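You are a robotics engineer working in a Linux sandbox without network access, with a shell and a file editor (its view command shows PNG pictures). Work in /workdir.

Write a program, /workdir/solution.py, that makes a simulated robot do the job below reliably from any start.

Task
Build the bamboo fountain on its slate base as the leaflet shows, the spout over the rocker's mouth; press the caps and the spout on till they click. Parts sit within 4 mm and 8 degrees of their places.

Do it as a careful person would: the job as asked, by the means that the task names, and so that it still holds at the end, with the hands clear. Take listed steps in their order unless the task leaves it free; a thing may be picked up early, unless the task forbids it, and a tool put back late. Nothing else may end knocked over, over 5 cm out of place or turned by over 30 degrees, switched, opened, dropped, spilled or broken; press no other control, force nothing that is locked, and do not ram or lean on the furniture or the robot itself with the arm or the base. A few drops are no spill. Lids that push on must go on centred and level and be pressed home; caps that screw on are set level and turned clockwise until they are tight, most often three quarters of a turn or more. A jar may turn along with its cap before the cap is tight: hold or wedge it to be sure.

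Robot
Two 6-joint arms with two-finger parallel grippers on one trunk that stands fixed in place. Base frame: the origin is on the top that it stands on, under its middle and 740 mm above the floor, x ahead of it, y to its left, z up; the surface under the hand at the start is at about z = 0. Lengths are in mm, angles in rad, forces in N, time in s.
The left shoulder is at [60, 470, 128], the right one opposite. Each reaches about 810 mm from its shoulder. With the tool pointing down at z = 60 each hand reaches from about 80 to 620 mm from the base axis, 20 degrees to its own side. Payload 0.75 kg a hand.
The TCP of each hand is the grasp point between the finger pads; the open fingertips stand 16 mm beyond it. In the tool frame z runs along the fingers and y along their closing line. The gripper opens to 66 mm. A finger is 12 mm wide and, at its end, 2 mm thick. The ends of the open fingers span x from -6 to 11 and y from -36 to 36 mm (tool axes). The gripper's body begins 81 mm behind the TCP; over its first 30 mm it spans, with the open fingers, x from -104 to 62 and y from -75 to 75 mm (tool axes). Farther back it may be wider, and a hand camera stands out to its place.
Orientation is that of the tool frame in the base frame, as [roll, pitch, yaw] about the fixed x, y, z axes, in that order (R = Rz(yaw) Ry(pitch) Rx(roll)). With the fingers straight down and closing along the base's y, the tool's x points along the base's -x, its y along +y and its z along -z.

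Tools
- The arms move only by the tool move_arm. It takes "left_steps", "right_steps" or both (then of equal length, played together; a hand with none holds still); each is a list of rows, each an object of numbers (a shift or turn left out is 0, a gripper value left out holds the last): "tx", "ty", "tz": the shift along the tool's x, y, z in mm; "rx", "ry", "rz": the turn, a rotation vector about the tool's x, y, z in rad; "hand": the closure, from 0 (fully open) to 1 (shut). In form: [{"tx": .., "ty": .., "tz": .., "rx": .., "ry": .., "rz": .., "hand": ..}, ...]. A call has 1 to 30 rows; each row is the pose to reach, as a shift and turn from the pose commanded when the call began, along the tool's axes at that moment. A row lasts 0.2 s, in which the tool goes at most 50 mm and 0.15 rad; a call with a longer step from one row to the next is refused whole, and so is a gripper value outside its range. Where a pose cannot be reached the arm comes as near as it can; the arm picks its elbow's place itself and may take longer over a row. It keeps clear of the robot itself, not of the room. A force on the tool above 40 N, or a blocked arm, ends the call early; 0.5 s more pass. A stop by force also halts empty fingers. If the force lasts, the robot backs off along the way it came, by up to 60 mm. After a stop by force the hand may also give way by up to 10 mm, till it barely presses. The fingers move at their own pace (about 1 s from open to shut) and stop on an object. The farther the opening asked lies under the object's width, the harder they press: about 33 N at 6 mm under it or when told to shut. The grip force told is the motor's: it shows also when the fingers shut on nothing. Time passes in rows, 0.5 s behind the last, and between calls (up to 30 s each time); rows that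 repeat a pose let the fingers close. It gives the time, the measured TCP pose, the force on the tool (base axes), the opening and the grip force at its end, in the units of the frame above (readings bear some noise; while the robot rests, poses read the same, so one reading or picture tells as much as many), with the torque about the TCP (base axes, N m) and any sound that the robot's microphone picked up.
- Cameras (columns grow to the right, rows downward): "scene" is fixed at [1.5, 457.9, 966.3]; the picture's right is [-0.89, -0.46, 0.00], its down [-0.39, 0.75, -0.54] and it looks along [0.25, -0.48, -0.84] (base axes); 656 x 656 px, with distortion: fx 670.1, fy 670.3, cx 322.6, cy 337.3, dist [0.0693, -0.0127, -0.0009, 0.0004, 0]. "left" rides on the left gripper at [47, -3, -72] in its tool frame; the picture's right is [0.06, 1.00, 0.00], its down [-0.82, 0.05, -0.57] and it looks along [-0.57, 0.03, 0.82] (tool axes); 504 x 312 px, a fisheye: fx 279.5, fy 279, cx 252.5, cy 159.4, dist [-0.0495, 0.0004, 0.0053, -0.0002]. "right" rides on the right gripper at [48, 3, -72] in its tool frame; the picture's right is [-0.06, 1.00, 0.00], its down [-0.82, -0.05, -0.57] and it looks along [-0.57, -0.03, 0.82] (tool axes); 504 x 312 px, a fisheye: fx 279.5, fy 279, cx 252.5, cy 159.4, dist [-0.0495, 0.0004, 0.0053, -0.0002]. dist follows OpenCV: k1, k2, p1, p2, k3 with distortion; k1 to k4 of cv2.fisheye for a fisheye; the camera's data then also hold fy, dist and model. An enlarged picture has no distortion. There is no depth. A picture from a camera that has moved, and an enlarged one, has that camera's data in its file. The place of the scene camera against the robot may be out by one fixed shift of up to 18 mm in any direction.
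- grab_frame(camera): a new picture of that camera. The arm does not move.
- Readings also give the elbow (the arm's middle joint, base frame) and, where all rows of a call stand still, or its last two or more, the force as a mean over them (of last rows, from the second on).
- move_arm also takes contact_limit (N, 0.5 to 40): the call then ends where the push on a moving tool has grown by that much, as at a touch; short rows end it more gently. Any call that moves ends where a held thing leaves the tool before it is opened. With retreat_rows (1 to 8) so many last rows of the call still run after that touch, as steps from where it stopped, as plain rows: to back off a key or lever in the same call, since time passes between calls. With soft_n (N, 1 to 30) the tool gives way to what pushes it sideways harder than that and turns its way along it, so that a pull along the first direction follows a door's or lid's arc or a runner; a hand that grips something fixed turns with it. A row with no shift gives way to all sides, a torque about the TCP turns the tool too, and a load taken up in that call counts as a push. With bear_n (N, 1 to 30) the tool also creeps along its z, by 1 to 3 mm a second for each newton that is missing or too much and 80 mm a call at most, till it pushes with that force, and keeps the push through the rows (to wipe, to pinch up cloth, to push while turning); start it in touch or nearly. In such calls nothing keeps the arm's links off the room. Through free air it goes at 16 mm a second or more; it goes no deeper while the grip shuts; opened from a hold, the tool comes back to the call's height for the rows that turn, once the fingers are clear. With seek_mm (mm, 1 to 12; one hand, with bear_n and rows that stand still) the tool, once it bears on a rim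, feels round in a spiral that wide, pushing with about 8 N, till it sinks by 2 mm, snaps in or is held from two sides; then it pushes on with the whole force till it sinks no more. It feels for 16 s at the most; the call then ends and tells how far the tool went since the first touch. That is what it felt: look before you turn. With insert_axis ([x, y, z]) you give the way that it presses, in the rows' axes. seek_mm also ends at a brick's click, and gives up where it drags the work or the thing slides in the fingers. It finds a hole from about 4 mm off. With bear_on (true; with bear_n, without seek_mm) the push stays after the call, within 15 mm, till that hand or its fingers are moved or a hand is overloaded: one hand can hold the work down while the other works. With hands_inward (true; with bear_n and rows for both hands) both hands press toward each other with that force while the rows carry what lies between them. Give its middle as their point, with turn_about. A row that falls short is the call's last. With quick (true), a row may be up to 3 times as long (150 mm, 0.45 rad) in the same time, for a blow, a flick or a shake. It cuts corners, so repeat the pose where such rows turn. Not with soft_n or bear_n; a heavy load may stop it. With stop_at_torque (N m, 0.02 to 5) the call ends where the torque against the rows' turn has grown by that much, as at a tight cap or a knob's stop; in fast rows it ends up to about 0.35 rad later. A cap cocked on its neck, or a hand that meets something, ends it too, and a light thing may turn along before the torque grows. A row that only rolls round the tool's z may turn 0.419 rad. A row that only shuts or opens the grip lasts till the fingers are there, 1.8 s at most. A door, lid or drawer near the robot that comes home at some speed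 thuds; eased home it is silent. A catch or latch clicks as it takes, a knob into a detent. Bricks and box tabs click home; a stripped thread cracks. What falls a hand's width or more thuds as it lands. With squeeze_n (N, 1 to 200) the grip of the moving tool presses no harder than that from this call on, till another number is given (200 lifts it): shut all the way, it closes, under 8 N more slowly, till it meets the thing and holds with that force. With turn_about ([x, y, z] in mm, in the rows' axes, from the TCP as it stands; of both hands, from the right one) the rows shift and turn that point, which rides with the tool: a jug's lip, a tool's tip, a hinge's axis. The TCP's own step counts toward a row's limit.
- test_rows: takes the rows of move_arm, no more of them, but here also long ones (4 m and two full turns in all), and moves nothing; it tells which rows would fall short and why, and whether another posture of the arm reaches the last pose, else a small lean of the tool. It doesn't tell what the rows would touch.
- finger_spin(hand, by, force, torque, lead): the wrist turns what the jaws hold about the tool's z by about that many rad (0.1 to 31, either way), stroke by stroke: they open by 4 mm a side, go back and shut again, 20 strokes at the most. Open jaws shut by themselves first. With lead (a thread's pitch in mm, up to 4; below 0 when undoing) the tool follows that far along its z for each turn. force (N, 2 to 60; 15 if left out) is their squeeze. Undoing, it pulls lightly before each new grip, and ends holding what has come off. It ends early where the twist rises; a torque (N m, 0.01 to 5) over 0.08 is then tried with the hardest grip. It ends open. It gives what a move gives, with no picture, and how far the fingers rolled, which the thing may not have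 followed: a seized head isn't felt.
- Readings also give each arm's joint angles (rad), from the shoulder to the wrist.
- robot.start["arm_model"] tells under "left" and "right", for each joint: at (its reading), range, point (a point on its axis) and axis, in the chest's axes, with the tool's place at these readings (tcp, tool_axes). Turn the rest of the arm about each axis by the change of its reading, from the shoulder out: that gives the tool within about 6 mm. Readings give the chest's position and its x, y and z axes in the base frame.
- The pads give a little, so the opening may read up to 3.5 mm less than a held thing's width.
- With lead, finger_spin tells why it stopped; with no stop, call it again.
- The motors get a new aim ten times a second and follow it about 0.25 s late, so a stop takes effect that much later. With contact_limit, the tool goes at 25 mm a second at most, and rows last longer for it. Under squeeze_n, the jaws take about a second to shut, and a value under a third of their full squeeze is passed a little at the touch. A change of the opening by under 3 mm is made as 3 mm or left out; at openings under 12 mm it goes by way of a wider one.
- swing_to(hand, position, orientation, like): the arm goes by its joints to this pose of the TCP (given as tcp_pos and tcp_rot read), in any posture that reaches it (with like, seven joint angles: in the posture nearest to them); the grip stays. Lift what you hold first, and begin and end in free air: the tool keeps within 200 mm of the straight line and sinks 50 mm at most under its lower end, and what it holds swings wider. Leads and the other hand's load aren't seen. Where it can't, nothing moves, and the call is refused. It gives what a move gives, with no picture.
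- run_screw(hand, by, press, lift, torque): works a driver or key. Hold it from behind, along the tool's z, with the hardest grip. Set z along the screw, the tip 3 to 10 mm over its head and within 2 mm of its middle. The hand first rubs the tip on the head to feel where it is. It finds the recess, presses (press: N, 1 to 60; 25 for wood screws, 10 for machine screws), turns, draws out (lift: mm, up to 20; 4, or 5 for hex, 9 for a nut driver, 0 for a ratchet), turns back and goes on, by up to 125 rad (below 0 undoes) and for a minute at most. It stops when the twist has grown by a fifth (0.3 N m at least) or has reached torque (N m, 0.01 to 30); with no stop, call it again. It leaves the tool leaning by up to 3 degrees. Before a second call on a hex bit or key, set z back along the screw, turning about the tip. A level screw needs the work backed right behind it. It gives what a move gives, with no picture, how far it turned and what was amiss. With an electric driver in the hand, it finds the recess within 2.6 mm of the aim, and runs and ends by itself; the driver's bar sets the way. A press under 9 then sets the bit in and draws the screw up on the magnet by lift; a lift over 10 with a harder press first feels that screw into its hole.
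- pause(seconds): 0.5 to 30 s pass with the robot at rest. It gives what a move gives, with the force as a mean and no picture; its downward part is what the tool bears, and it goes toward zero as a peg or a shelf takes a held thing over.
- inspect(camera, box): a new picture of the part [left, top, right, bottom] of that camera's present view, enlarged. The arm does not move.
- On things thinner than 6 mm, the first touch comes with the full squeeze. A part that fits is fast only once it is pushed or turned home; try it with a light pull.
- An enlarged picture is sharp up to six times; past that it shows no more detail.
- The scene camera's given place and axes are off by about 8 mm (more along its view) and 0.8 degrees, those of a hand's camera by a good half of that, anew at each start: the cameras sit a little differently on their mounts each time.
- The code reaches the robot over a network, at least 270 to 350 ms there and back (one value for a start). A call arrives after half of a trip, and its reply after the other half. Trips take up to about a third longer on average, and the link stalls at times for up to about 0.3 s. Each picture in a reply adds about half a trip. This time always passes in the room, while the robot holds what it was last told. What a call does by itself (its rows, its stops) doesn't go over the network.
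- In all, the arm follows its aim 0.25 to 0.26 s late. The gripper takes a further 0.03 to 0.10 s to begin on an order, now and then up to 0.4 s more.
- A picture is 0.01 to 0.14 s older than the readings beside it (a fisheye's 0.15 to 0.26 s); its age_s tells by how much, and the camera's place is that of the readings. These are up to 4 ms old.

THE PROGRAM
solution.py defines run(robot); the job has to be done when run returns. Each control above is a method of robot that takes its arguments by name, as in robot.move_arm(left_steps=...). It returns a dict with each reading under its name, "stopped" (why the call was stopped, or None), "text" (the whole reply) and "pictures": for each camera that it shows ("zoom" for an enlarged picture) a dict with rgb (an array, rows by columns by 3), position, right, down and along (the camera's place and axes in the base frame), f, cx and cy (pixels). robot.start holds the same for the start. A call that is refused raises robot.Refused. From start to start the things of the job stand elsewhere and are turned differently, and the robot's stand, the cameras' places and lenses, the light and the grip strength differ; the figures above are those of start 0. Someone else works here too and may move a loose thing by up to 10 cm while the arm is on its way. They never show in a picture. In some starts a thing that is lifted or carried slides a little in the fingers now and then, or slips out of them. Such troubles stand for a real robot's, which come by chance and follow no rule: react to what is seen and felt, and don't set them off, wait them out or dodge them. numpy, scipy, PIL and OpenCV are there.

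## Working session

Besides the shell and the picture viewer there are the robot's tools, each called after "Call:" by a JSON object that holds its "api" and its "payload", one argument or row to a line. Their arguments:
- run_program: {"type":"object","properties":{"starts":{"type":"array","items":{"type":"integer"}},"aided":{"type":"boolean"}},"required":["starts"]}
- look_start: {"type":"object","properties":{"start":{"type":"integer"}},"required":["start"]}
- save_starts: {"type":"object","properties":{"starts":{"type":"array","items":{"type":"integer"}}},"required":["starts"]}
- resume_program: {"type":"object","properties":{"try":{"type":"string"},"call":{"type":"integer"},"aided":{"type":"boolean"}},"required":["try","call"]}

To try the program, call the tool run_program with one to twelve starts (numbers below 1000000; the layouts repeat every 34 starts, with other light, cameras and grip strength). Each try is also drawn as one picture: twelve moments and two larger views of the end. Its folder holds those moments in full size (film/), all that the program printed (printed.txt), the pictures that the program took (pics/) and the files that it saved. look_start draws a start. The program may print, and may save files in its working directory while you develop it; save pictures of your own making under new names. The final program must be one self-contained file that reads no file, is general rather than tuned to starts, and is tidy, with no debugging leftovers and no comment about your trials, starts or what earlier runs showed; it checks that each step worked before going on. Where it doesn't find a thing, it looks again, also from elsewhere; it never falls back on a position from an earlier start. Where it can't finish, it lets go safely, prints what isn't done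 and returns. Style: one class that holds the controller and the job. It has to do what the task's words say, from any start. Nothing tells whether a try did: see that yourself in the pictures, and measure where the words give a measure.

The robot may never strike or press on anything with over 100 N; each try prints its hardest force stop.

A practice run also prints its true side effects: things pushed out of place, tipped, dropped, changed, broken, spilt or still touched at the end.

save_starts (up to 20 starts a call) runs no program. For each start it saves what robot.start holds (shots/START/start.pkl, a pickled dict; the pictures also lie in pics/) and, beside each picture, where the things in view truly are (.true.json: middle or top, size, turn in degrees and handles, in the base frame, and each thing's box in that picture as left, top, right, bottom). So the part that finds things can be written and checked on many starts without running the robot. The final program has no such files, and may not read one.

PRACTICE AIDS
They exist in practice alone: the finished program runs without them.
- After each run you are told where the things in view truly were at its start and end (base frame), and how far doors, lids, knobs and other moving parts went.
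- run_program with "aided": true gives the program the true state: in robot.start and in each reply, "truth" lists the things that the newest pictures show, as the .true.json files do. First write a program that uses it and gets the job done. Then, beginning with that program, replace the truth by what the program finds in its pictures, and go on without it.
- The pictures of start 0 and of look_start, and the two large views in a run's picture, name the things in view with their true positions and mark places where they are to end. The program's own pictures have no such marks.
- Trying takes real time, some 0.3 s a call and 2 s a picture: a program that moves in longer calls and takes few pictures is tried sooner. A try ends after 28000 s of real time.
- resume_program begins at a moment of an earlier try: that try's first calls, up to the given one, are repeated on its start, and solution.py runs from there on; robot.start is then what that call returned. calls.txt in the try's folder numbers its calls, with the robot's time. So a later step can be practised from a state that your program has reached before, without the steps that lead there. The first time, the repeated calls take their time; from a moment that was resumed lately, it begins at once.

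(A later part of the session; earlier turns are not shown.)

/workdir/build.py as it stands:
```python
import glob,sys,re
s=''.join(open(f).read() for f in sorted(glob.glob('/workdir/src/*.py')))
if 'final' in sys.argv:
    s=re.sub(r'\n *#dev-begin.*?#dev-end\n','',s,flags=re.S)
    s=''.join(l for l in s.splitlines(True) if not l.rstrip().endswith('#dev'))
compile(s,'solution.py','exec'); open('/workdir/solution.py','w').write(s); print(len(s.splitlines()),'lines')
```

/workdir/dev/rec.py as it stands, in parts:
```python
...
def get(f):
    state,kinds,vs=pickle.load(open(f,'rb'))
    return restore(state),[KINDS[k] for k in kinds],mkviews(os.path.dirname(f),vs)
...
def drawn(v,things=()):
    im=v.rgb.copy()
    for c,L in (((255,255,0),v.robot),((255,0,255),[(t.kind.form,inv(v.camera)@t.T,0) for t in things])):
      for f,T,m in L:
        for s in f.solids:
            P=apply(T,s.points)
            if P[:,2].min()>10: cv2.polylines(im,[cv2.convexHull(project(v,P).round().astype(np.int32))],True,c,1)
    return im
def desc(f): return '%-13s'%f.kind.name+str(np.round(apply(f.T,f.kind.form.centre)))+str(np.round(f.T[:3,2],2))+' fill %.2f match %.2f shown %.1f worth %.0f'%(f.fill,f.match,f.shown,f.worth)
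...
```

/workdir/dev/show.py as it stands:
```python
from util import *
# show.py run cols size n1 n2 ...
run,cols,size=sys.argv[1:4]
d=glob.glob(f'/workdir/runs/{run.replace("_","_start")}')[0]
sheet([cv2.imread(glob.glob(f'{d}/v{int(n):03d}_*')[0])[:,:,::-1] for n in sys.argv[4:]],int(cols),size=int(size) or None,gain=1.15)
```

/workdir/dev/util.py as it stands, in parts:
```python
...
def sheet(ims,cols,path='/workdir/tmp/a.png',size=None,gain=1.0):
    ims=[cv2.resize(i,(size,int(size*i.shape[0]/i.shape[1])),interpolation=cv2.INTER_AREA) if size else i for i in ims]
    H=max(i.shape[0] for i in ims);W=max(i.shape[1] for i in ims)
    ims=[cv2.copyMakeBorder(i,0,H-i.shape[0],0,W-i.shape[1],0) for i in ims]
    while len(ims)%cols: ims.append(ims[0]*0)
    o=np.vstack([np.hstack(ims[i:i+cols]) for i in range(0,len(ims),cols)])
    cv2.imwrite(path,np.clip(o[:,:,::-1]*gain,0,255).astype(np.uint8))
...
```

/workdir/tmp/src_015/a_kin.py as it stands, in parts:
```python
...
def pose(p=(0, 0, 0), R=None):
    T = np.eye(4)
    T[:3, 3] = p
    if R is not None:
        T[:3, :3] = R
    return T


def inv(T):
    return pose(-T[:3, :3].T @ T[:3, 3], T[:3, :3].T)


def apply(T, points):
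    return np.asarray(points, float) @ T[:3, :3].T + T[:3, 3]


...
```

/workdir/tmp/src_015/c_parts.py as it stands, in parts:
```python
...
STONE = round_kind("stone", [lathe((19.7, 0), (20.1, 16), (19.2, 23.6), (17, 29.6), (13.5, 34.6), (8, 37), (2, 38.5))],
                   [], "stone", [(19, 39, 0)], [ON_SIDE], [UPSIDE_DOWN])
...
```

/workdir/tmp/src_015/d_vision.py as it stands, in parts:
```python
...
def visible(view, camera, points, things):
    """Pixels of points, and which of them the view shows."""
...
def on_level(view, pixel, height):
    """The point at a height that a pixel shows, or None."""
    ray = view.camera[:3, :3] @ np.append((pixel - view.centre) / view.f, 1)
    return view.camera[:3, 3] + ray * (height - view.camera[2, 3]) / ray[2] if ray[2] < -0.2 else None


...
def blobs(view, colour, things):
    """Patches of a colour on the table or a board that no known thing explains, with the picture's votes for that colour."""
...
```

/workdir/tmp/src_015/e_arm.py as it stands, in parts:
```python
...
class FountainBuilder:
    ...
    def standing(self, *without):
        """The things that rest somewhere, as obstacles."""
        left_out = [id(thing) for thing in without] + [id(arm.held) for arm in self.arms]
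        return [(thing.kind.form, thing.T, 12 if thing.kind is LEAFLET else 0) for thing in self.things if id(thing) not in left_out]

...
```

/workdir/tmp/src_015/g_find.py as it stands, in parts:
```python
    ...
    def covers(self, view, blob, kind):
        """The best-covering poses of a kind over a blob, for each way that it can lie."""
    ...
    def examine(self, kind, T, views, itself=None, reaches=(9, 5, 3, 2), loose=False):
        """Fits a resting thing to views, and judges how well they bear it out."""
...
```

```bash
cd /workdir && sed -n 232,246p runs/015_start17/log.txt | cut -c1-220; grep "found stone" runs/015_start17/log.txt; cd dev; python show.py 015_17 1 0 77 78 >/dev/null; sed -n 62,80p ../runs/015_start14/log.txt | cut -c1-170;  grep -n -B12 -A16 "FIND AGAIN \['column'\]" ../runs/015_start14/log.txt | cut -c1-200
```

```text
[1106.1 c  99]     moved [ 0.321  2.679 -0.303] [ 6.775  1.421 -0.06 ] trim [1.83  1.02  4.735] fill [0.985 0.884 0.983] match 0.71
[1106.1 c  99]     board slate base 0.95 0.95 [1.199 0.003]
[1117.9 c  99]   gripped stone 38.4 of 39 32.5 [[0.5, 0.3, 0.7], [-0.3, 1.4, -0.2], [0.7, -0.7, -0.7]]
[1127.1 c 101]   v074 load stone 0.00/0 0.38/69 0.57/101 0.99/346 strain 2.13
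[1127.1 c 101]     grip [-1.557 -0.411  1.461] [-0.691  9.873  1.055] trim [-0.124  1.444 -0.603] [-0.091 -0.022 -0.142] tip [-0.824  1.988 -1.914] match 0.48
[1139.7 c 103]   v075 load stone 0.00/0 0.33/87 0.56/108 0.99/346 strain 5.08
[1139.7 c 103]     grip [-4.829 -0.505 -1.924] [ 0.28  40.751 -0.183] trim [ 0.237  1.104 -0.109] [ 0.02   0.073 -0.069] tip [-8.19   8.733  2.512] match 0.44
[1146.2 c 105]   v076 load stone 0.00/0 0.53/79 0.40/98 1.00/367 strain 3.26
[1146.2 c 105]     grip [ 0.318 -0.548 -7.571] [ -1.841 -13.568   1.637] trim [-0.358  1.61  -0.274] [ 0.06   0.013 -0.096] tip [-1.543  3.042  7.61 ] match 0.45
[1151.7 c 106]   v077 load stone 0.00/0 0.46/76 0.50/107 1.00/367 strain 5.17
[1151.7 c 106]     grip [-0.909 -0.378  4.471] [ -0.836 -10.56    1.023] trim [-0.518  1.814 -0.295] [ 0.066  0.026 -0.12 ] tip [ 4.164 -2.992 -0.814] match 0.47
[1151.7 c 106]     align [ 0.636 -0.146  1.016] 0.05 [[-0.8, 0.2, -6.5], [-0.6, 0.1, -1.0]]
[1164.2 c 106]     lower [(9.0, -0.6, -0.3, 8.1, 1.4), (5.0, 0.1, 1.1, 5.7, -0.2), (1.0, 0.4, 0.2, 4.4, 4.8), (-3.0, 0.4, 0.2, 4.4, 7.4), ('W', 0.8, 0.2, 4.4, 6.7)]
[1164.2 c 108]   v078 load stone 0.00/0 0.63/47 0.65/58 1.00/374 strain 2.44
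[1164.2 c 108]     grip [ 4.792  0.79  -2.097] [ 0.884 -7.069 -1.286] trim [ 1.282  0.873 -0.62 ] [-0.117  0.041 -0.068] tip [-0.475  3.129 -1.186] match 0.61
[ 334.3 c  45] found stone [ 183.4 -239.7   17.9] z [ 0.36 -0.93  0.01] fill 0.95 match 0.77 shown 1.97
[1311.9 c 130] found stone [ 337.7 -132.2   38.3] z [-0.7   0.71  0.02] fill 0.99 match 0.87 shown 2.89
[ 317.6 c  42]   findings 0
[ 424.9 c  46] search 26 34 views; MB 322
[ 424.9 c  47]   findings 4
[ 494.6 c  50] search 27 36 views; MB 413
[ 494.6 c  52]   findings 8
[ 494.6 c  52] PLAN short cane left final cost 0.3 pad [ 0.  0. 52.] z [ 0.379 -0.324 -0.867] [ 0.253 -0.431 -0.866] 30 30
[ 514.2 c  53]   v028 locate short cane 0.93/174 0.90/167 0.89/201 0.85/322 strain 1.25
[ 514.2 c  53]     moved [-0.629  0.267 -0.091] [-0.501  0.266  2.685] trim [-0.535 -0.775 -0.262] fill [0.97  0.834 0.937] match 0.9
[ 514.2 c  53]     board slate base 1.0 0.95 [0.653 0.   ]
[ 514.2 c  53]     board holder 0.85 0.97 [0.812 0.002]
[ 523.6 c  54]   gripped short cane 10.4 of 12 33.0 [[0.7, -0.7, 0.4], [0.8, -1.6, -2.0], [0.5, -0.4, -0.9]]
[ 530.7 c  54]   v029 load short cane 0.99/122 0.93/131 0.95/134 1.00/524 strain 1.22
[ 530.7 c  54]     grip [ 2.227  0.096 -0.773] [0.146 0.239 0.06 ] trim [ 0.015 -0.656  0.493] [-0.049  0.145  0.031] tip [-1.415  1.482  0.035] match 0.94
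[ 539.9 c  54]   v030 load short cane 0.96/120 0.93/130 0.96/132 1.00/461 strain 1.07
[ 539.9 c  54]     grip [-0.425  0.124  0.459] [-0.076  0.211  0.224] trim [ 0.257  0.652 -0.18 ] [-0.004 -0.139  0.007] tip [ 0.869  0.453 -0.354] match 0.94
[ 539.9 c  54]     align [1.152 0.87  0.156] 0.45 [[1.0, 0.5, -7.2], [1.0, 0.8, -3.5], [-0.1, 1.5, -4.0], [-0.1, 1.5, -4.0], [-0.2, -1.1, -0.6], [-0.3, -0.4, -0.5]]
[ 547.9 c  55]   v031 load short cane 0.98/125 0.93/130 0.95/132 1.00/451 strain 0.84
[ 547.9 c  55]     grip [ 0.095 -0.132 -0.074] [ 0.114 -0.089  0.113] trim [ 0.378 -0.284  0.302] [-0.048  0.045  0.033] tip [ 0.166 -0.392  0.316] match 0.94
[ 547.9 c  55]     align [ 0.604 -1.27  -0.128] 0.26 [[-1.2, -0.9, -0.2], [-1.4, -0.5, 0.7], [-0.5, -1.2, 0.6], [-0.9, 0.5, 1.8], [0.5, -1.3, 1.5], [-0.4, 0.9, 0.4]]
151-[ 743.8 c  66]     align [ 0.325 -0.167 -1.528] 0.16 [[1.2, 0.8, -3.3], [1.2, 0.6, 2.0], [-1.1, -1.0, 2.0], [1.1, 1.1, 1.4], [-0.5, 0.1, 1.3]]
152-[ 766.0 c  66]     lower [(79.4, 1.2, -1.2, 79.2, 3.4), (75.4, 1.3, -1.4, 75.3, 2.9), (71.4, 1.2, -1.0, 70.0, 1.4), (63.0, -0.1, -1.1, 62.3, 1.8), (59.0, 1.0, -0.5, 61.7, 0.5), (55.0, 1.3, -0.8, 5
153-[ 766.0 c  66]   v053 load rail 0.96/209 1.00/124 0.95/199 0.99/360 strain 1.18
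154-[ 766.0 c  66]     grip [ 0.307  0.004 -0.165] [-0.014  0.025  0.043] trim [ 0.426  0.01  -0.187] [ 0.119 -0.049 -0.036] tip [ 0.418  0.395 -0.17 ] match 0.96
155-[ 773.2 c  66]   v054 locate rail 0.94/281 1.00/235 0.95/237 0.98/454 strain 1.3
156-[ 773.2 c  66]     moved [ 0.904 -0.527  0.002] [-0.013 -0.009  0.05 ] trim [ 0.032 -0.005 -0.86 ] fill [0.878 0.874 0.642] match 0.95
157-[ 773.2 c  66] RESULT rail [79.534 62.902 47.002] [1.047 0.001] False
158-[ 773.2 c  66] PLAN column right final cost 1.02 pad [ 0.  0. 86.] z [-0.003  0.701 -0.713] [-0.005  0.707 -0.707] 48 48
159-[ 789.2 c  69]   v055 locate column 0.00/0 0.44/410 0.76/359 0.00/0 strain 2.67
160-[ 789.2 c  69]     moved [-0.416 -0.272  1.792] [3.802 0.49  0.775] trim [-0.077 -0.015 -0.022] fill [0.   0.88 0.95] match 0.58
161-[ 789.2 c  69]     board slate base 0.92 0.95 [0.71 0.  ]
162-[ 789.2 c  69]     board holder 1.0 0.99 [0.852 0.005]
163:[ 789.2 c  69] FIND AGAIN ['column'] [ 427.725 -215.955   14.518]
164-[ 807.9 c  69] search 56 3 views; MB 413
165-[ 807.9 c  70]   findings 5
166-[ 807.9 c  70]   rivals 0.99 []
167-[ 807.9 c  70] found column [100.5 -76.   50.1] z [0. 0. 1.] fill 0.99 match 0.99 shown 0.6
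168-[ 807.9 c  70] PLAN column left final cost 0.08 pad [ 0.  0. 86.] z [ 0.022 -0.26  -0.965] [ 0.131 -0.223 -0.966] 48 48
169-[ 814.5 c  71]   v057 locate column 0.99/409 0.95/354 0.98/428 1.00/114 strain 1.13
170-[ 814.5 c  71]     moved [-1.166  1.249  0.211] [ 0.018  0.016 -2.812] trim [-0.049  0.14  -0.401] fill [0.989 0.722 0.967] match 0.97
171-[ 814.5 c  71]     board slate base 0.89 0.93 [0.782 0.001]
172-[ 814.5 c  71]     board holder 0 0 [0. 0.]
173-[ 823.6 c  71]   gripped column 28.6 of 30 32.8 [[0.2, -0.3, -0.7], [-0.9, 0.3, -2.7], [0.0, 0.2, -0.0]]
174-[ 830.1 c  71]   v058 load column 1.00/307 0.98/326 1.00/353 0.90/479 strain 1.54
175-[ 830.1 c  71]     grip [-1.516  0.324 -1.313] [-0.3   -0.625 -1.586] trim [ 0.219 -0.518 -0.094] [0.016 0.035 0.097] tip [ 1.323 -2.203  1.566] match 0.99
176-[ 834.5 c  72]   v059 load column 1.00/303 0.99/317 0.76/351 0.91/448 strain 1.24
177-[ 834.5 c  72]     grip [-0.313 -0.289  0.212] [0.118 0.001 0.529] trim [ 0.169  0.873 -0.045] [ 0.097  0.021 -0.158] tip [ 0.067  0.589 -0.173] match 0.9
178-[ 834.5 c  72]     align [-0.235  0.639 -1.454] 0.27 [[-0.1, 0.6, -5.1], [0.3, -0.1, 1.3]]
179-[ 854.1 c  72]     lower [(137.5, -0.3, 0.1, 136.7, 4.8), (133.5, -0.3, 0.2, 133.3, 4.7), (129.5, -0.1, -0.1, 128.2, 3.5), (111.5, -0.4, 1.0, 111.7, 3.5), (93.5, 0.2, -0.4, 95.7, 2.4), (75.5, -0.3
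```

View /workdir/tmp/a.png

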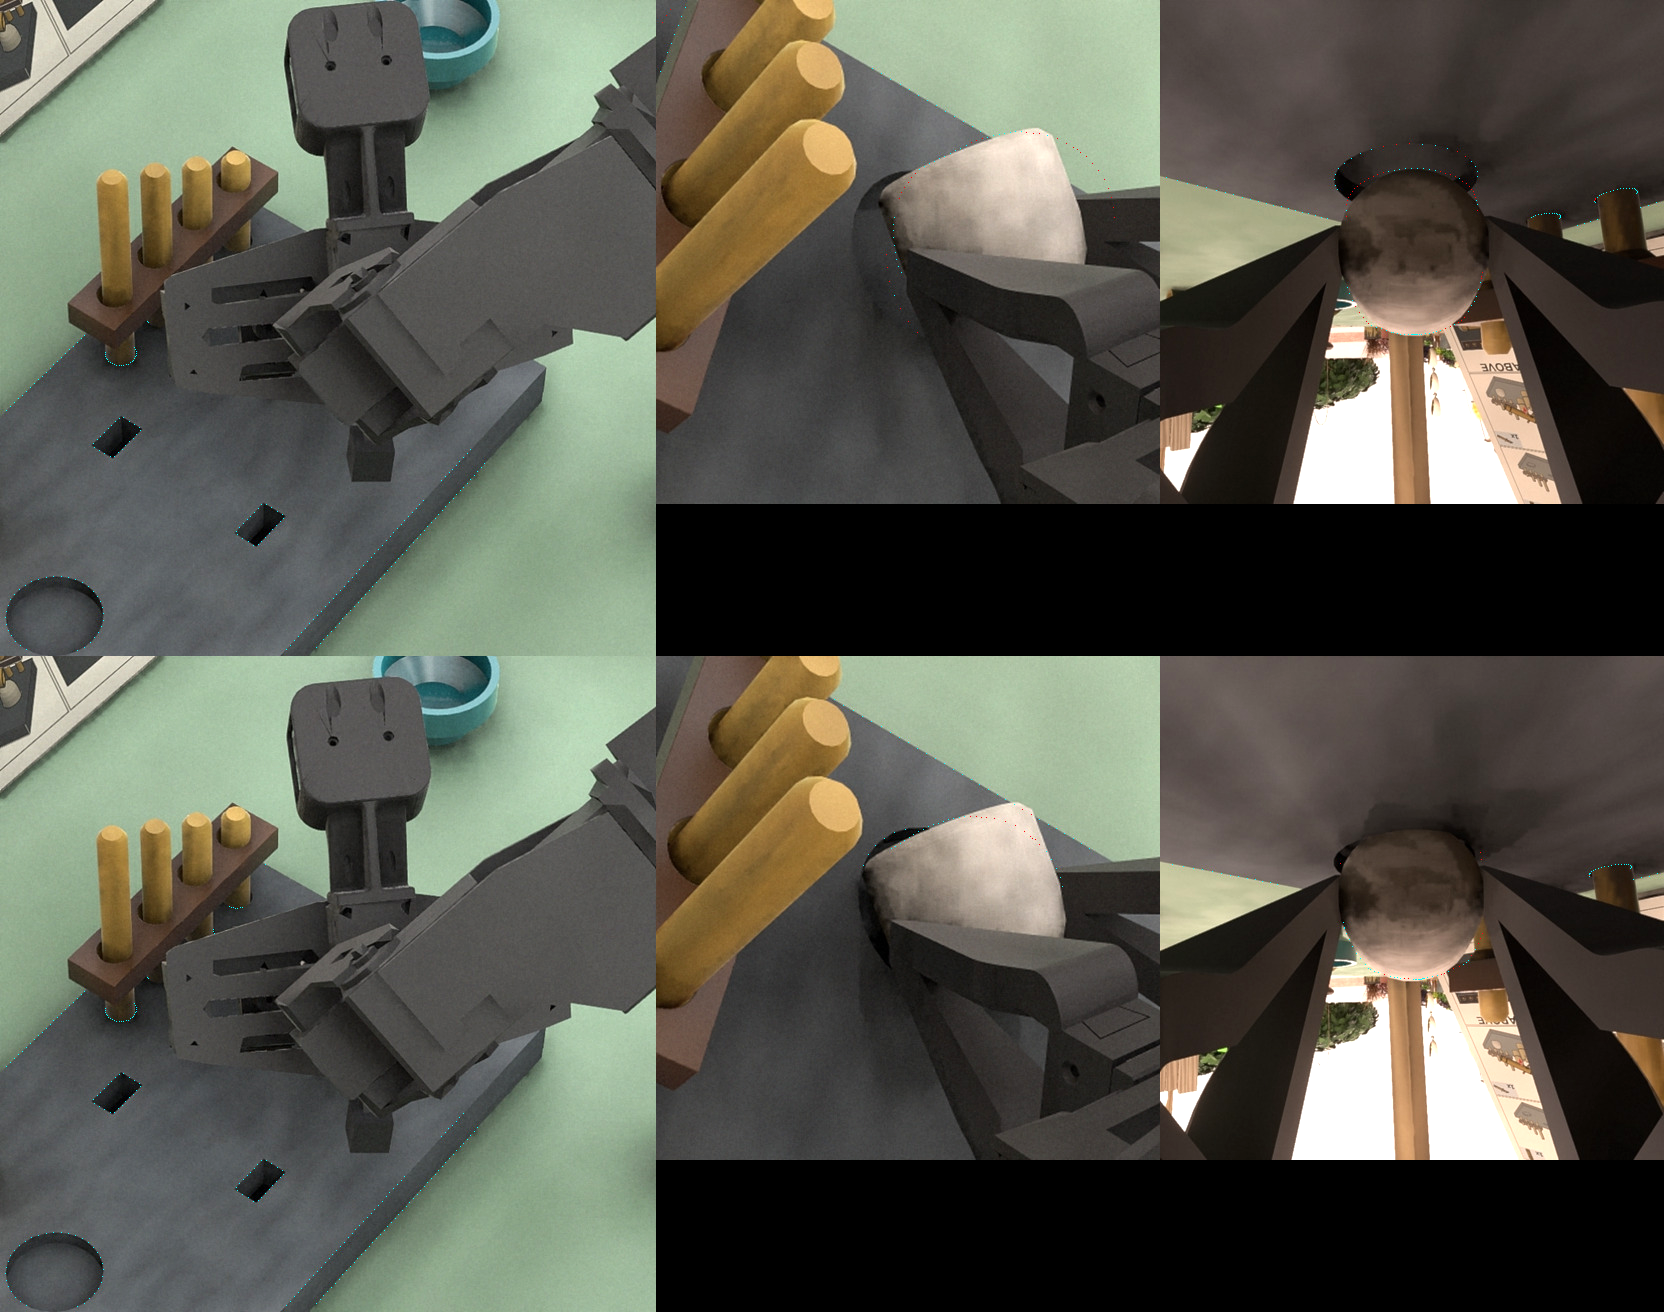

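```bash
cd /workdir/dev && cat ../src/d_vision.py; OMP_NUM_THREADS=1 python rec.py ../runs/015_start17/search025.pkl stone | tail -12;  OMP_NUM_THREADS=1 python rec.py ../runs/015_start14/search025.pkl rocker column | tail -13
```

```text
# ---------------------------------------------------------------- fitting shapes to pictures

# Log red/green, log blue/green and log green against the table's: their means and deviations.
COLOURS = {"table": ((0, 0, -0.1), (0.04, 0.04, 0.4)),
           "bamboo": ((0.335, -0.43, -0.35), (0.06, 0.105, 0.55)),
           "glaze": ((-0.28, 0.185, -0.5), (0.135, 0.06, 0.5)),
           "stone": ((0.18, 0.09, -0.15), (0.04, 0.04, 0.42)),
           "paper": ((0.17, 0.08, 0.0), (0.04, 0.05, 0.3)),
           "cord": ((0.175, 0.13, -1.15), (0.032, 0.036, 0.3)),
           "wood": ((0.385, -0.055, -0.95), (0.08, 0.11, 0.5)),
           "slate": ((0.11, 0.185, -0.75), (0.04, 0.045, 0.42))}
TONES = np.float32([[0.3, 0.45, 0.25], [1.9, -1.9, 0], [0.8, 0.8, -1.6]])


def tints(rgb):
    logs = np.log(cv2.GaussianBlur(rgb.astype(np.float32), (0, 0), 0.8) + 6)
    return logs @ np.float32([[1, -1, 0], [0, -1, 1], [0, 1, 0]]).T


def colour_map(view, colour):
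    """How much each pixel of a view looks like a colour, in percent."""
    if colour not in view.maps:
        mean, deviation = np.float32(COLOURS[colour])
        misfit = (np.maximum(tints(view.rgb) - view.balance, np.float32([-0.4, -0.6, -1.5])) - mean) ** 2 @ deviation ** -2
        view.maps[colour] = (0.5 + 12500 / (125 + misfit * misfit * misfit)).astype(np.uint8)
    return view.maps[colour]


def make_view(picture, camera, balance, robot):
    """An enlarged picture with its camera's pose and, in the camera's frame, the robot's bodies.

    Its tones are brightness and two colour channels in linear light; shadows on the table don't show in the latter."""
    light = cv2.GaussianBlur((picture["rgb"] / np.float32(255 * np.exp([balance[0], 0, balance[1]]))) ** 2, (0, 0), 0.8)
    return Bag(rgb=picture["rgb"], tones=light @ TONES.T, f=picture["f"], centre=np.array([picture["cx"], picture["cy"]]) - 0.35,
               size=np.array(picture["rgb"].shape[1::-1]), camera=camera, balance=balance, maps={},
               robot=[(form, inv(camera) @ T, margin) for form, T, margin in robot])


def project(view, points):
    """Pixels of points given in the camera's frame."""
    return points[..., :2] / np.maximum(points[..., 2:], 1.0) * view.f + view.centre


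def hidden(points, eye, things):
    """Which points lie behind one of the things, each given as (shape, pose, margin)."""
    behind = np.zeros(len(points), bool)
    for form, T, margin in things:
        rays, origin = (points - eye) @ T[:3, :3], apply(inv(T), eye)
        to_centre = form.centre - origin
        miss = to_centre @ to_centre - (rays @ to_centre) ** 2 / (rays ** 2).sum(1)
        if (miss < (form.radius + margin) ** 2).any():
            for solid in form.solids:
                behind |= pierce(solid, origin, rays, margin) < 1
    return behind


def outline(view, camera, form, T, things=()):
    """The edge samples of a shape that a view shows."""
    M = inv(camera) @ T
    eye = inv(M)[:3, 3]
    rays = form.at - eye
    f1, f2 = -(rays * form.n1).sum(1), -(rays * form.n2).sum(1)
    rim = (f1 > 0) != (f2 > 0)
    slant = np.minimum(f1, f2) / np.linalg.norm(rays, axis=1)
    keep = np.flatnonzero(rim | (form.sharp & (slant > 0.12)))
    local = apply(M, form.at[keep])
    pixels = project(view, local)
    keep = keep[(local[:, 2] > 15) & (pixels > 4).all(1) & (pixels < view.size - 5).all(1)]
    covered, backed = np.zeros((2, len(keep)), bool)
    for index, solid in enumerate(form.solids):
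        entry = np.where(form.owner[keep] == index, np.inf, pierce(solid, eye, rays[keep], -0.03))
        covered |= entry < 1
        backed |= np.isfinite(entry)
    whole = (~covered).sum()
    covered |= hidden(apply(T, form.at[keep]), camera[:3, 3], things) | hidden(apply(M, form.at[keep]), np.zeros(3), view.robot)
    keep, backed = keep[~covered], backed[~covered]
    at = form.at[keep]
    local = apply(M, at)
    pixels = project(view, local)
    tangent = (project(view, apply(M, at + 0.1 * form.along[keep])) - pixels) * 10
    scale = np.linalg.norm(tangent, axis=1) + 1e-9
    normal = tangent[:, ::-1] * [1, -1] / scale[:, None]
    outward = project(view, apply(M, at + 0.1 * (form.n1[keep] + form.n2[keep]))) - pixels
    normal[(normal * outward).sum(1) < 0] *= -1
    return Bag(at=at, pixels=pixels, normal=normal, outer=rim[keep] & ~backed, mark=form.owner[keep] < 0,
               span=scale * form.length[keep], zoom=view.f / np.maximum(local[:, 2], 1), index=keep,
               shown=len(keep) / max(whole, 1))


def lookup(image, pixels):
    pixels = pixels.astype(np.float32)
    return cv2.remap(image, pixels[..., 0], pixels[..., 1], cv2.INTER_LINEAR, borderMode=cv2.BORDER_REPLICATE)


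def find_edges(view, line, reach, colour):
    """Adds to an outline the picture's edges across each sample: their offsets and strengths."""
    step = max(0.5, reach / 40)
    offsets = np.arange(-reach - 2, reach + 2.01, step)
    across = line.pixels[:, None] + offsets[None, :, None] * line.normal[:, None]
    beside = line.normal[:, None, ::-1] * [1.2, -1.2]
    profile = sum(lookup(view.tones, across + k * beside) for k in (-1, 0, 1)) / 3
    slope = np.linalg.norm(profile[:, 2:] - profile[:, :-2], axis=2) / (2 * step)
    slope = cv2.GaussianBlur(slope, (5, 1), 0.5 / step)
    left, mid, right = slope[:, :-2], slope[:, 1:-1], slope[:, 2:]
    contrast = mid / (profile[:, 2:-2, 0] + 0.01) ** 0.8
    strength = np.where((mid > left) & (mid >= right) & (contrast > 0.03), contrast ** 2 / (contrast ** 2 + 0.08 ** 2), 0)
    if colour:
        likeness = colour_map(view, colour)
        shift = 2.5 * line.normal[:, None]
        inside, outside = (lookup(likeness, across[:, 2:-2] + k * shift) / 100 for k in (-1, 1))
        strength = strength * np.where(line.outer[:, None], (0.15 + 0.85 * inside) * (1 - 0.75 * outside), 0.7)
    place = offsets[2:-2] + step * 0.5 * (left - right) / np.minimum(left - 2 * mid + right, -1e-9)
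    best = np.argsort(-strength, axis=1)[:, :4]
    line.strength = np.take_along_axis(strength, best, 1)
    line.offset = np.where(line.strength > 0, np.take_along_axis(place, best, 1), 0)


def fit(pairs, poses, spread, reaches, start=None):
    """Fits parameters so that shapes' edges meet the edges in pictures.

    pairs lists (view, shape, things that may hide it); poses(x) gives a (camera pose, shape pose) for each;
    spread is the prior covariance of x about zero; reaches are the search widths in mm, round by round."""
    prior = np.linalg.inv(spread)
    x = np.zeros(len(prior)) if start is None else np.array(start, float)
    steps = 1e-3 * np.sqrt(np.diag(spread))

    def relative(values):
        return [inv(camera) @ T for camera, T in poses(values)]

    for reach in reaches:
        lines = [outline(view, camera, form, T, things) for (view, form, things), (camera, T) in zip(pairs, poses(x))]
        undo = [inv(M) for M in relative(x)]
        rates = np.array([[untwist(M @ U) / h for M, U in zip(relative(x + h * e), undo)]
                          for h, e in zip(steps, np.eye(len(x)))])
        for (view, form, _), line in zip(pairs, lines):
            line.match = line.seen = 0.0
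            if len(line.at):
                line.reach = np.clip(reach * np.median(line.zoom), 3, 70)
                find_edges(view, line, line.reach, form.colour)
        for width in (0.6, 0.45, 0.35, 0.27, 0.22):
            information, pull = prior.copy(), -prior @ x
            for k, ((view, _, _), line, M) in enumerate(zip(pairs, lines, relative(x))):
                if not len(line.at):
                    continue
                local = apply(M, line.at)
                depth = np.maximum(local[:, 2:], 10)
                gaps = line.offset - ((project(view, local) - line.pixels) * line.normal).sum(1)[:, None]
                blur = max(width * line.reach, 0.7)
                votes = line.strength * np.exp(-0.5 * (gaps / blur) ** 2)
                total = votes.sum(1)
                line.gap = (votes * gaps).sum(1) / (total + 1e-9)
                trust = total / (total + 0.25) * np.where(line.outer | line.mark, 1, 0.3)
                error = 0.3 ** 2 + (0.15 * line.zoom) ** 2 + (0.25 * blur) ** 2
                line.weight = trust * line.span / np.maximum(12, 8 * line.zoom) / error
                push = np.hstack([line.normal, -(line.normal * local[:, :2]).sum(1)[:, None] / depth]) * view.f / depth
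                J = np.hstack([push, np.cross(local, push)]) @ rates[:, k].T
                information += J.T @ (J * line.weight[:, None])
                pull += J.T @ (line.weight * line.gap)
                near = np.abs(gaps) < np.maximum(1.2, 0.6 * line.zoom)[:, None]
                counted = line.span * (line.outer | line.mark)
                line.seen = (counted / line.zoom).sum()
                line.match = counted @ np.minimum((line.strength * near).max(1) / 0.2, 1) / (counted.sum() + 1e-9)
            x += np.linalg.solve(information, pull)
    return Bag(x=x, spread=np.linalg.inv(information), lines=lines, poses=poses(x), strain=np.sqrt(x @ prior @ x))


def spread_of(*deviations):
    return np.diag(np.hstack(deviations).astype(float) ** 2)


def visible(view, camera, points, things):
    """Pixels of points, and which of them the view shows."""
    local = apply(inv(camera), points)
    pixels = project(view, local)
    shown = (local[:, 2] > 15) & (pixels > 2).all(1) & (pixels < view.size - 3).all(1)
    if shown.any():
        shown[shown] = ~(hidden(points[shown], camera[:3, 3], things) | hidden(local[shown], np.zeros(3), view.robot))
    return pixels, shown


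def filled(view, camera, form, T, things):
    """The share of a shape that a view shows, and how much of that has the shape's colour."""
    pixels, shown = visible(view, camera, apply(T, form.filling), things)
    return shown.mean(), lookup(colour_map(view, form.colour), pixels[shown][None]).mean() / 100 if shown.any() else 0.0


def convincing(match, fill):
    """Whether enough of a shape's edges and colour show for it to be there."""
    return match > 0.62 and fill > 0.4 and match + fill > 1.25


def on_level(view, pixel, height):
    """The point at a height that a pixel shows, or None."""
    ray = view.camera[:3, :3] @ np.append((pixel - view.centre) / view.f, 1)
    return view.camera[:3, 3] + ray * (height - view.camera[2, 3]) / ray[2] if ray[2] < -0.2 else None


def silhouettes(view, bodies):
    """A mask of bodies whose poses are given in the camera's frame."""
    mask = np.zeros(view.rgb.shape[:2], np.uint8)
    for form, T, _ in bodies:
        for solid in form.solids:
            local = apply(T, solid.points)
            if local[:, 2].min() > 10:
                cv2.fillConvexPoly(mask, cv2.convexHull(project(view, local).round().astype(np.int32)), 1)
    return cv2.dilate(mask, np.ones((5, 5), np.uint8))


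def blobs(view, colour, things):
    """Patches of a colour on the table or a board that no known thing explains, with the picture's votes for that colour."""
    bodies = [(form, inv(view.camera) @ T, margin) for form, T, margin in things]
    boards = silhouettes(view, [body for body in bodies if body[0].colour in ("wood", "slate")])
    votes = 0.016 * colour_map(view, colour).astype(np.float32) - 0.6
    votes[silhouettes(view, view.robot + [body for body in bodies if body[0].colour in (colour, "paper")]) > 0] = 0
    mask = cv2.morphologyEx((votes > 0).astype(np.uint8), cv2.MORPH_OPEN, np.ones((3, 3), np.uint8))
    _, labels, boxes, middles = cv2.connectedComponentsWithStats(cv2.dilate(mask, np.ones((3, 3), np.uint8)))
    ground = cv2.erode(((colour_map(view, "table") > 50) | (boards > 0)).astype(np.uint8), np.ones((5, 5), np.uint8))
    grounded = np.unique(labels[cv2.dilate(ground, np.ones((17, 17), np.uint8)) > 0])
    return [Bag(votes=votes, corner=boxes[k, :2], size=boxes[k, 2:4], area=boxes[k, 4], middle=middles[k]) for k in grounded if k]


def best_cover(view, blob, form, T):
    """Slides a shape's silhouette over a blob; gives the area explained in mm2, its share of the silhouette, and the pose."""
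    middle = apply(T, form.centre)
    centre = apply(inv(view.camera), middle)
    corners = [project(view, apply(inv(view.camera) @ T, solid.points)) for solid in form.solids]
    low, high = np.vstack(corners).min(0), np.vstack(corners).max(0)
    if (high - low).max() > 3 * view.size.max():
        return 0, 0, T
    zoom = view.f / centre[2]
    step = zoom * max(2.5, form.volume ** (1 / 3) / 15)
    low = low - 3 * step
    mask = np.zeros(((high - low)[::-1] / step).astype(int) + 4, np.float32)
    for points in corners:
        cv2.fillConvexPoly(mask, cv2.convexHull(((points - low) / step * 16).astype(np.int32)), 1, shift=4)
    rim = cv2.dilate(mask, np.ones((5, 5), np.uint8)) - mask
    border = np.maximum(np.array(mask.shape[::-1]) - blob.size // step, 0) + 5
    corner = blob.corner - border * step
    votes = cv2.warpAffine(blob.votes, np.float32([[step, 0, corner[0]], [0, step, corner[1]]]),
                           tuple(map(int, blob.size // step + 2 * border)), flags=cv2.WARP_INVERSE_MAP)
    scores = cv2.matchTemplate(np.dstack([votes, np.maximum(votes, 0)]), np.dstack([mask, -rim]), cv2.TM_CCORR)
    _, score, _, place = cv2.minMaxLoc(scores)
    spot = on_level(view, project(view, centre) + corner + step * np.array(place) - low, middle[2])
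    if spot is None:
        return 0, 0, T
    return score * (step / zoom) ** 2, score / mask.sum(), pose(spot - middle) @ T
stone        [ 183. -240.   18.][ 0.36 -0.93  0.01] fill 0.95 match 0.77 shown 2.0 worth 117
stone        [ 183. -235.   20.][-0.01  0.01  1.  ] fill 0.97 match 0.72 shown 2.0 worth 104
stone        [ 179. -229.   18.][-0.36  0.93  0.01] fill 0.97 match 0.62 shown 2.0 worth 78
stone        [ 182. -233.   20.][0.91 0.42 0.  ] fill 0.98 match 0.57 shown 2.0 worth 67
stone        [-60. 535.  20.][ 0.12  0.99 -0.  ] fill 1.00 match 0.58 shown 1.0 worth 64
stone        [ 181. -235.   20.][-0.86 -0.52 -0.  ] fill 0.97 match 0.53 shown 2.0 worth 58
stone        [ 180. -230.   18.][-0.   -0.01 -1.  ] fill 0.96 match 0.59 shown 2.0 worth 51
stone        [-72. 532.  19.][-0.  0.  1.] fill 1.00 match 0.45 shown 0.9 worth 37
stone        [ 799. -291.   21.][-0.09 -1.   -0.  ] fill 0.99 match 0.44 shown 1.0 worth 36
stone        [ 611. -692.   20.][-0.99  0.13 -0.  ] fill 0.83 match 0.48 shown 2.0 worth 33
stone        [ 184. -237.   17.][-0.  0. -1.] fill 0.95 match 0.46 shown 2.0 worth 30
stone        [-60. 526.  20.][ 0.02 -1.   -0.  ] fill 1.00 match 0.39 shown 0.9 worth 29
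FOUND collar       [ 456. -452.    6.][0.02 0.01 1.  ] fill 0.91 match 0.91 shown 2.0 worth 80
FOUND cap          [ 197. -191.   11.][0.   0.01 1.  ] fill 0.88 match 0.82 shown 1.0 worth 70
FOUND longest cane [232. 391.  66.][-0. -0.  1.] fill 0.76 match 0.92 shown 3.5 worth 49
FOUND short cane   [470. 187.  33.][-0.   -0.01  1.  ] fill 0.86 match 0.86 shown 2.0 worth 45
FOUND medium cane  [232. 345.  48.][ 0. -0.  1.] fill 0.76 match 0.87 shown 3.2 worth 37
FOUND long cane    [232. 299.  57.][ 0. -0.  1.] fill 0.72 match 0.88 shown 3.4 worth 36
['rocker']
column       [ 428. -266.   15.][ 0.   -1.    0.01] fill 0.99 match 0.81 shown 1.0 worth 162
column       [ 428. -266.   15.][-0.    1.   -0.01] fill 1.00 match 0.81 shown 1.0 worth 162
column       [ 80. -45.  15.][ 0.55 -0.83 -0.01] fill 0.71 match 0.47 shown 1.5 worth 27
column       [ 80. -45.  15.][-0.55  0.83  0.01] fill 0.70 match 0.47 shown 1.6 worth 24
column       [256. 399.  15.][-0.06 -1.    0.03] fill 0.29 match 0.20 shown 1.7 worth 0
column       [257. 399.  15.][ 0.03  1.   -0.02] fill 0.25 match 0.19 shown 1.6 worth 0
```

View /workdir/tmp/a.png

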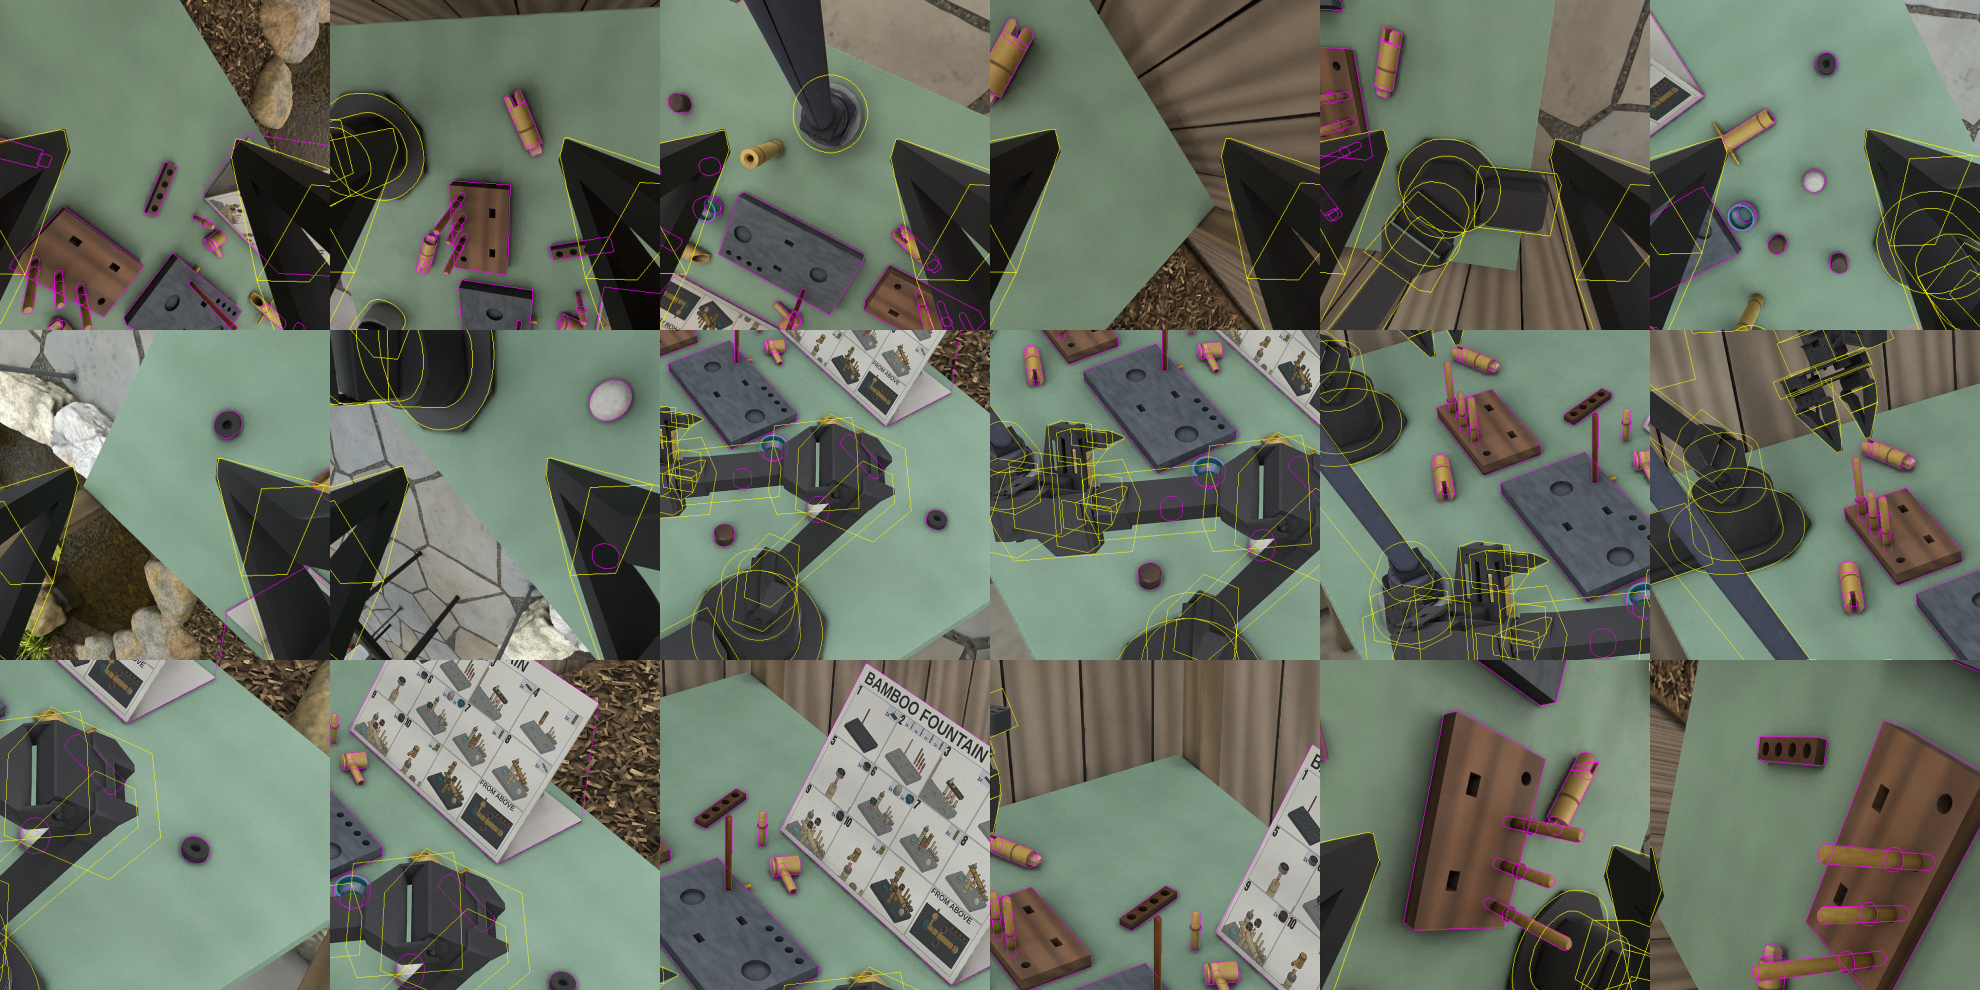

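```bash
cd /workdir/dev && cat > t15.py <<'E'
from rec import *
b,kinds,views=get('../runs/015_start14/search025.pkl')
v=views[2]
for blob in blobs(v,'bamboo',b.standing()):
    spot=on_level(v,blob.middle,20)
    if np.linalg.norm(spot[:2]-[90,-60])<60:
        area = blob.area * (apply(inv(v.camera), spot)[2] / v.f) ** 2
        cs=[c for k in {k.name:k for k in kinds}.values() if k.form.colour=='bamboo' for c in b.covers(v,blob,k)]
        for a,k,T in sorted(cs,key=lambda c:-c[0])[:16]: print(round(a),k.name,T[:3,2].round(2),round(area))
b,kinds,views=get('../runs/015_start17/search025.pkl')
T=pose([183,-235,0]); f=b.examine(STONE,T,views); print(desc(f))
ims=[]
for v in views:
    p,s=visible(v,v.camera,apply(f.T,[STONE.form.centre]),[])
    if s[0]:
        im=drawn(v,[f]); z=v.f/apply(inv(v.camera),f.T[:3,3])[2]; r=int(45*z); x,y=p[0].astype(int)
        ims.append(cv2.resize(cv2.getRectSubPix(im,(2*r,2*r),(float(x),float(y))),(330,330),interpolation=cv2.INTER_CUBIC))
sheet(ims,4,size=330)
E
OMP_NUM_THREADS=1 python t15.py; cd ../runs; for d in 015_*; do grep -A1 " locate " $d/log.txt | grep -v "^--" | paste - - | awk -v d=$d '{if ($NF<0.85) print d,$0}' | sed -E 's/\[ *[0-9.]+ c *[0-9]+\]//g; s/moved.*fill/fill/' | cut -c1-150; done; cat 015_*/log.txt | grep -c " locate "
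```

```text
1455 post [-0.71  0.71  0.  ] 2572
1455 post [ 0.71 -0.71  0.  ] 2572
1453 post [-0.71  0.71  0.  ] 2572
1453 post [ 0.71 -0.71  0.  ] 2572
1451 post [-0.71  0.71  0.  ] 2572
1451 post [ 0.71 -0.71  0.  ] 2572
1449 post [0. 0. 1.] 2572
1438 post [-0.71  0.71  0.  ] 2572
1438 post [ 0.71 -0.71  0.  ] 2572
1393 post [ 0.  0. -1.] 2572
1341 spout [0. 0. 1.] 2572
1303 spout [ 0. -0. -1.] 2572
1289 column [0. 0. 1.] 2572
1263 column [-0.71  0.71  0.  ] 2572
1263 column [ 0.71 -0.71  0.  ] 2572
862 spout [-0.71  0.71  0.  ] 2572
stone        [ 183. -235.   20.][-0.01  0.    1.  ] fill 0.97 match 0.72 shown 2.0 worth 104
015_start10    v070 locate stone 0.00/0 0.69/145 0.48/140 0.97/252 strain 4.11	     fill [0.    0.821 0.949] match 0.58
015_start10    v127 locate rail 0.83/207 0.85/83 0.87/206 0.96/335 strain 1.61	     fill [0.715 0.907 0.726] match 0.84
015_start11    v081 locate rocker 0.89/598 0.74/612 0.89/556 0.00/0 strain 3.03	     fill [0.978 0.84  0.99 ] match 0.84
015_start11    v113 locate long cane 0.91/101 0.00/0 0.70/82 0.98/355 strain 2.66	     fill [0.887 0.    0.996] match 0.79
015_start13    v063 locate stone 0.06/107 0.00/152 0.03/142 0.00/0 strain 2.28	     fill [0.011 0.01  0.012] match 0.03
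015_start14    v055 locate column 0.00/0 0.44/410 0.76/359 0.00/0 strain 2.67	     fill [0.   0.88 0.95] match 0.58
015_start14    v062 locate collar 0.00/164 0.00/141 0.00/169 0.00/0 strain 0.0	     fill [0. 0. 0.] match 0.0
015_start16    v031 locate medium cane 0.88/172 0.93/113 0.76/127 1.00/231 strain 1.18	     fill [0.932 0.683 0.848] match 0.84
015_start16    v058 locate collar 0.00/0 0.00/162 0.00/170 0.00/0 strain 1.03	     fill [0. 0. 0.] match 0.0
015_start16    v089 locate rocker 0.82/622 0.91/370 0.81/544 0.00/0 strain 3.1	     fill [0.975 0.734 0.969] match 0.84
015_start16    v130 locate rail 0.85/206 0.78/21 0.85/207 0.94/394 strain 1.25	     fill [0.851 0.    0.791] match 0.84
015_start16    v132 locate collar 0.95/78 0.85/72 0.59/70 0.95/407 strain 1.35	     fill [0.777 0.727 0.74 ] match 0.79
015_start17    v073 locate stone 0.93/144 0.45/123 0.73/146 1.00/102 strain 4.97	     fill [0.985 0.884 0.983] match 0.71
015_start17    v084 locate stone 0.00/0 0.46/96 0.98/94 0.98/345 strain 4.37	     fill [0.    0.965 0.904] match 0.7
015_start17    v085 locate stone 0.67/99 0.35/99 0.70/133 0.98/668 strain 4.09	     fill [0.987 0.979 0.957] match 0.58
015_start17    v086 locate stone 0.58/131 0.56/139 0.78/140 0.98/482 strain 3.91	     fill [0.986 0.951 0.988] match 0.64
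015_start17    v087 locate stone 0.71/23 0.39/86 0.78/89 1.00/549 strain 3.38	     fill [0.97  0.79  0.998] match 0.59
015_start18    v067 locate bowl 0.00/307 0.00/336 0.00/0 0.00/0 strain 0.0	     fill [0.037 0.035] match 0.0
015_start18    v118 locate rail 0.78/112 1.00/52 0.72/241 0.93/194 strain 1.3	     fill [0.58  0.791 0.647] match 0.76
015_start7    v036 locate short cane 0.00/0 0.79/147 0.96/110 1.00/28 strain 1.47	     fill [0.    0.864 0.946] match 0.84
015_start7    v130 locate rail 0.83/271 0.92/40 0.82/252 0.96/543 strain 1.66	     fill [0.874 0.723 0.652] match 0.82
015_start7    v132 locate collar 0.97/81 0.85/72 0.69/72 0.96/560 strain 2.0	     fill [0.8   0.452 0.616] match 0.82
602
```

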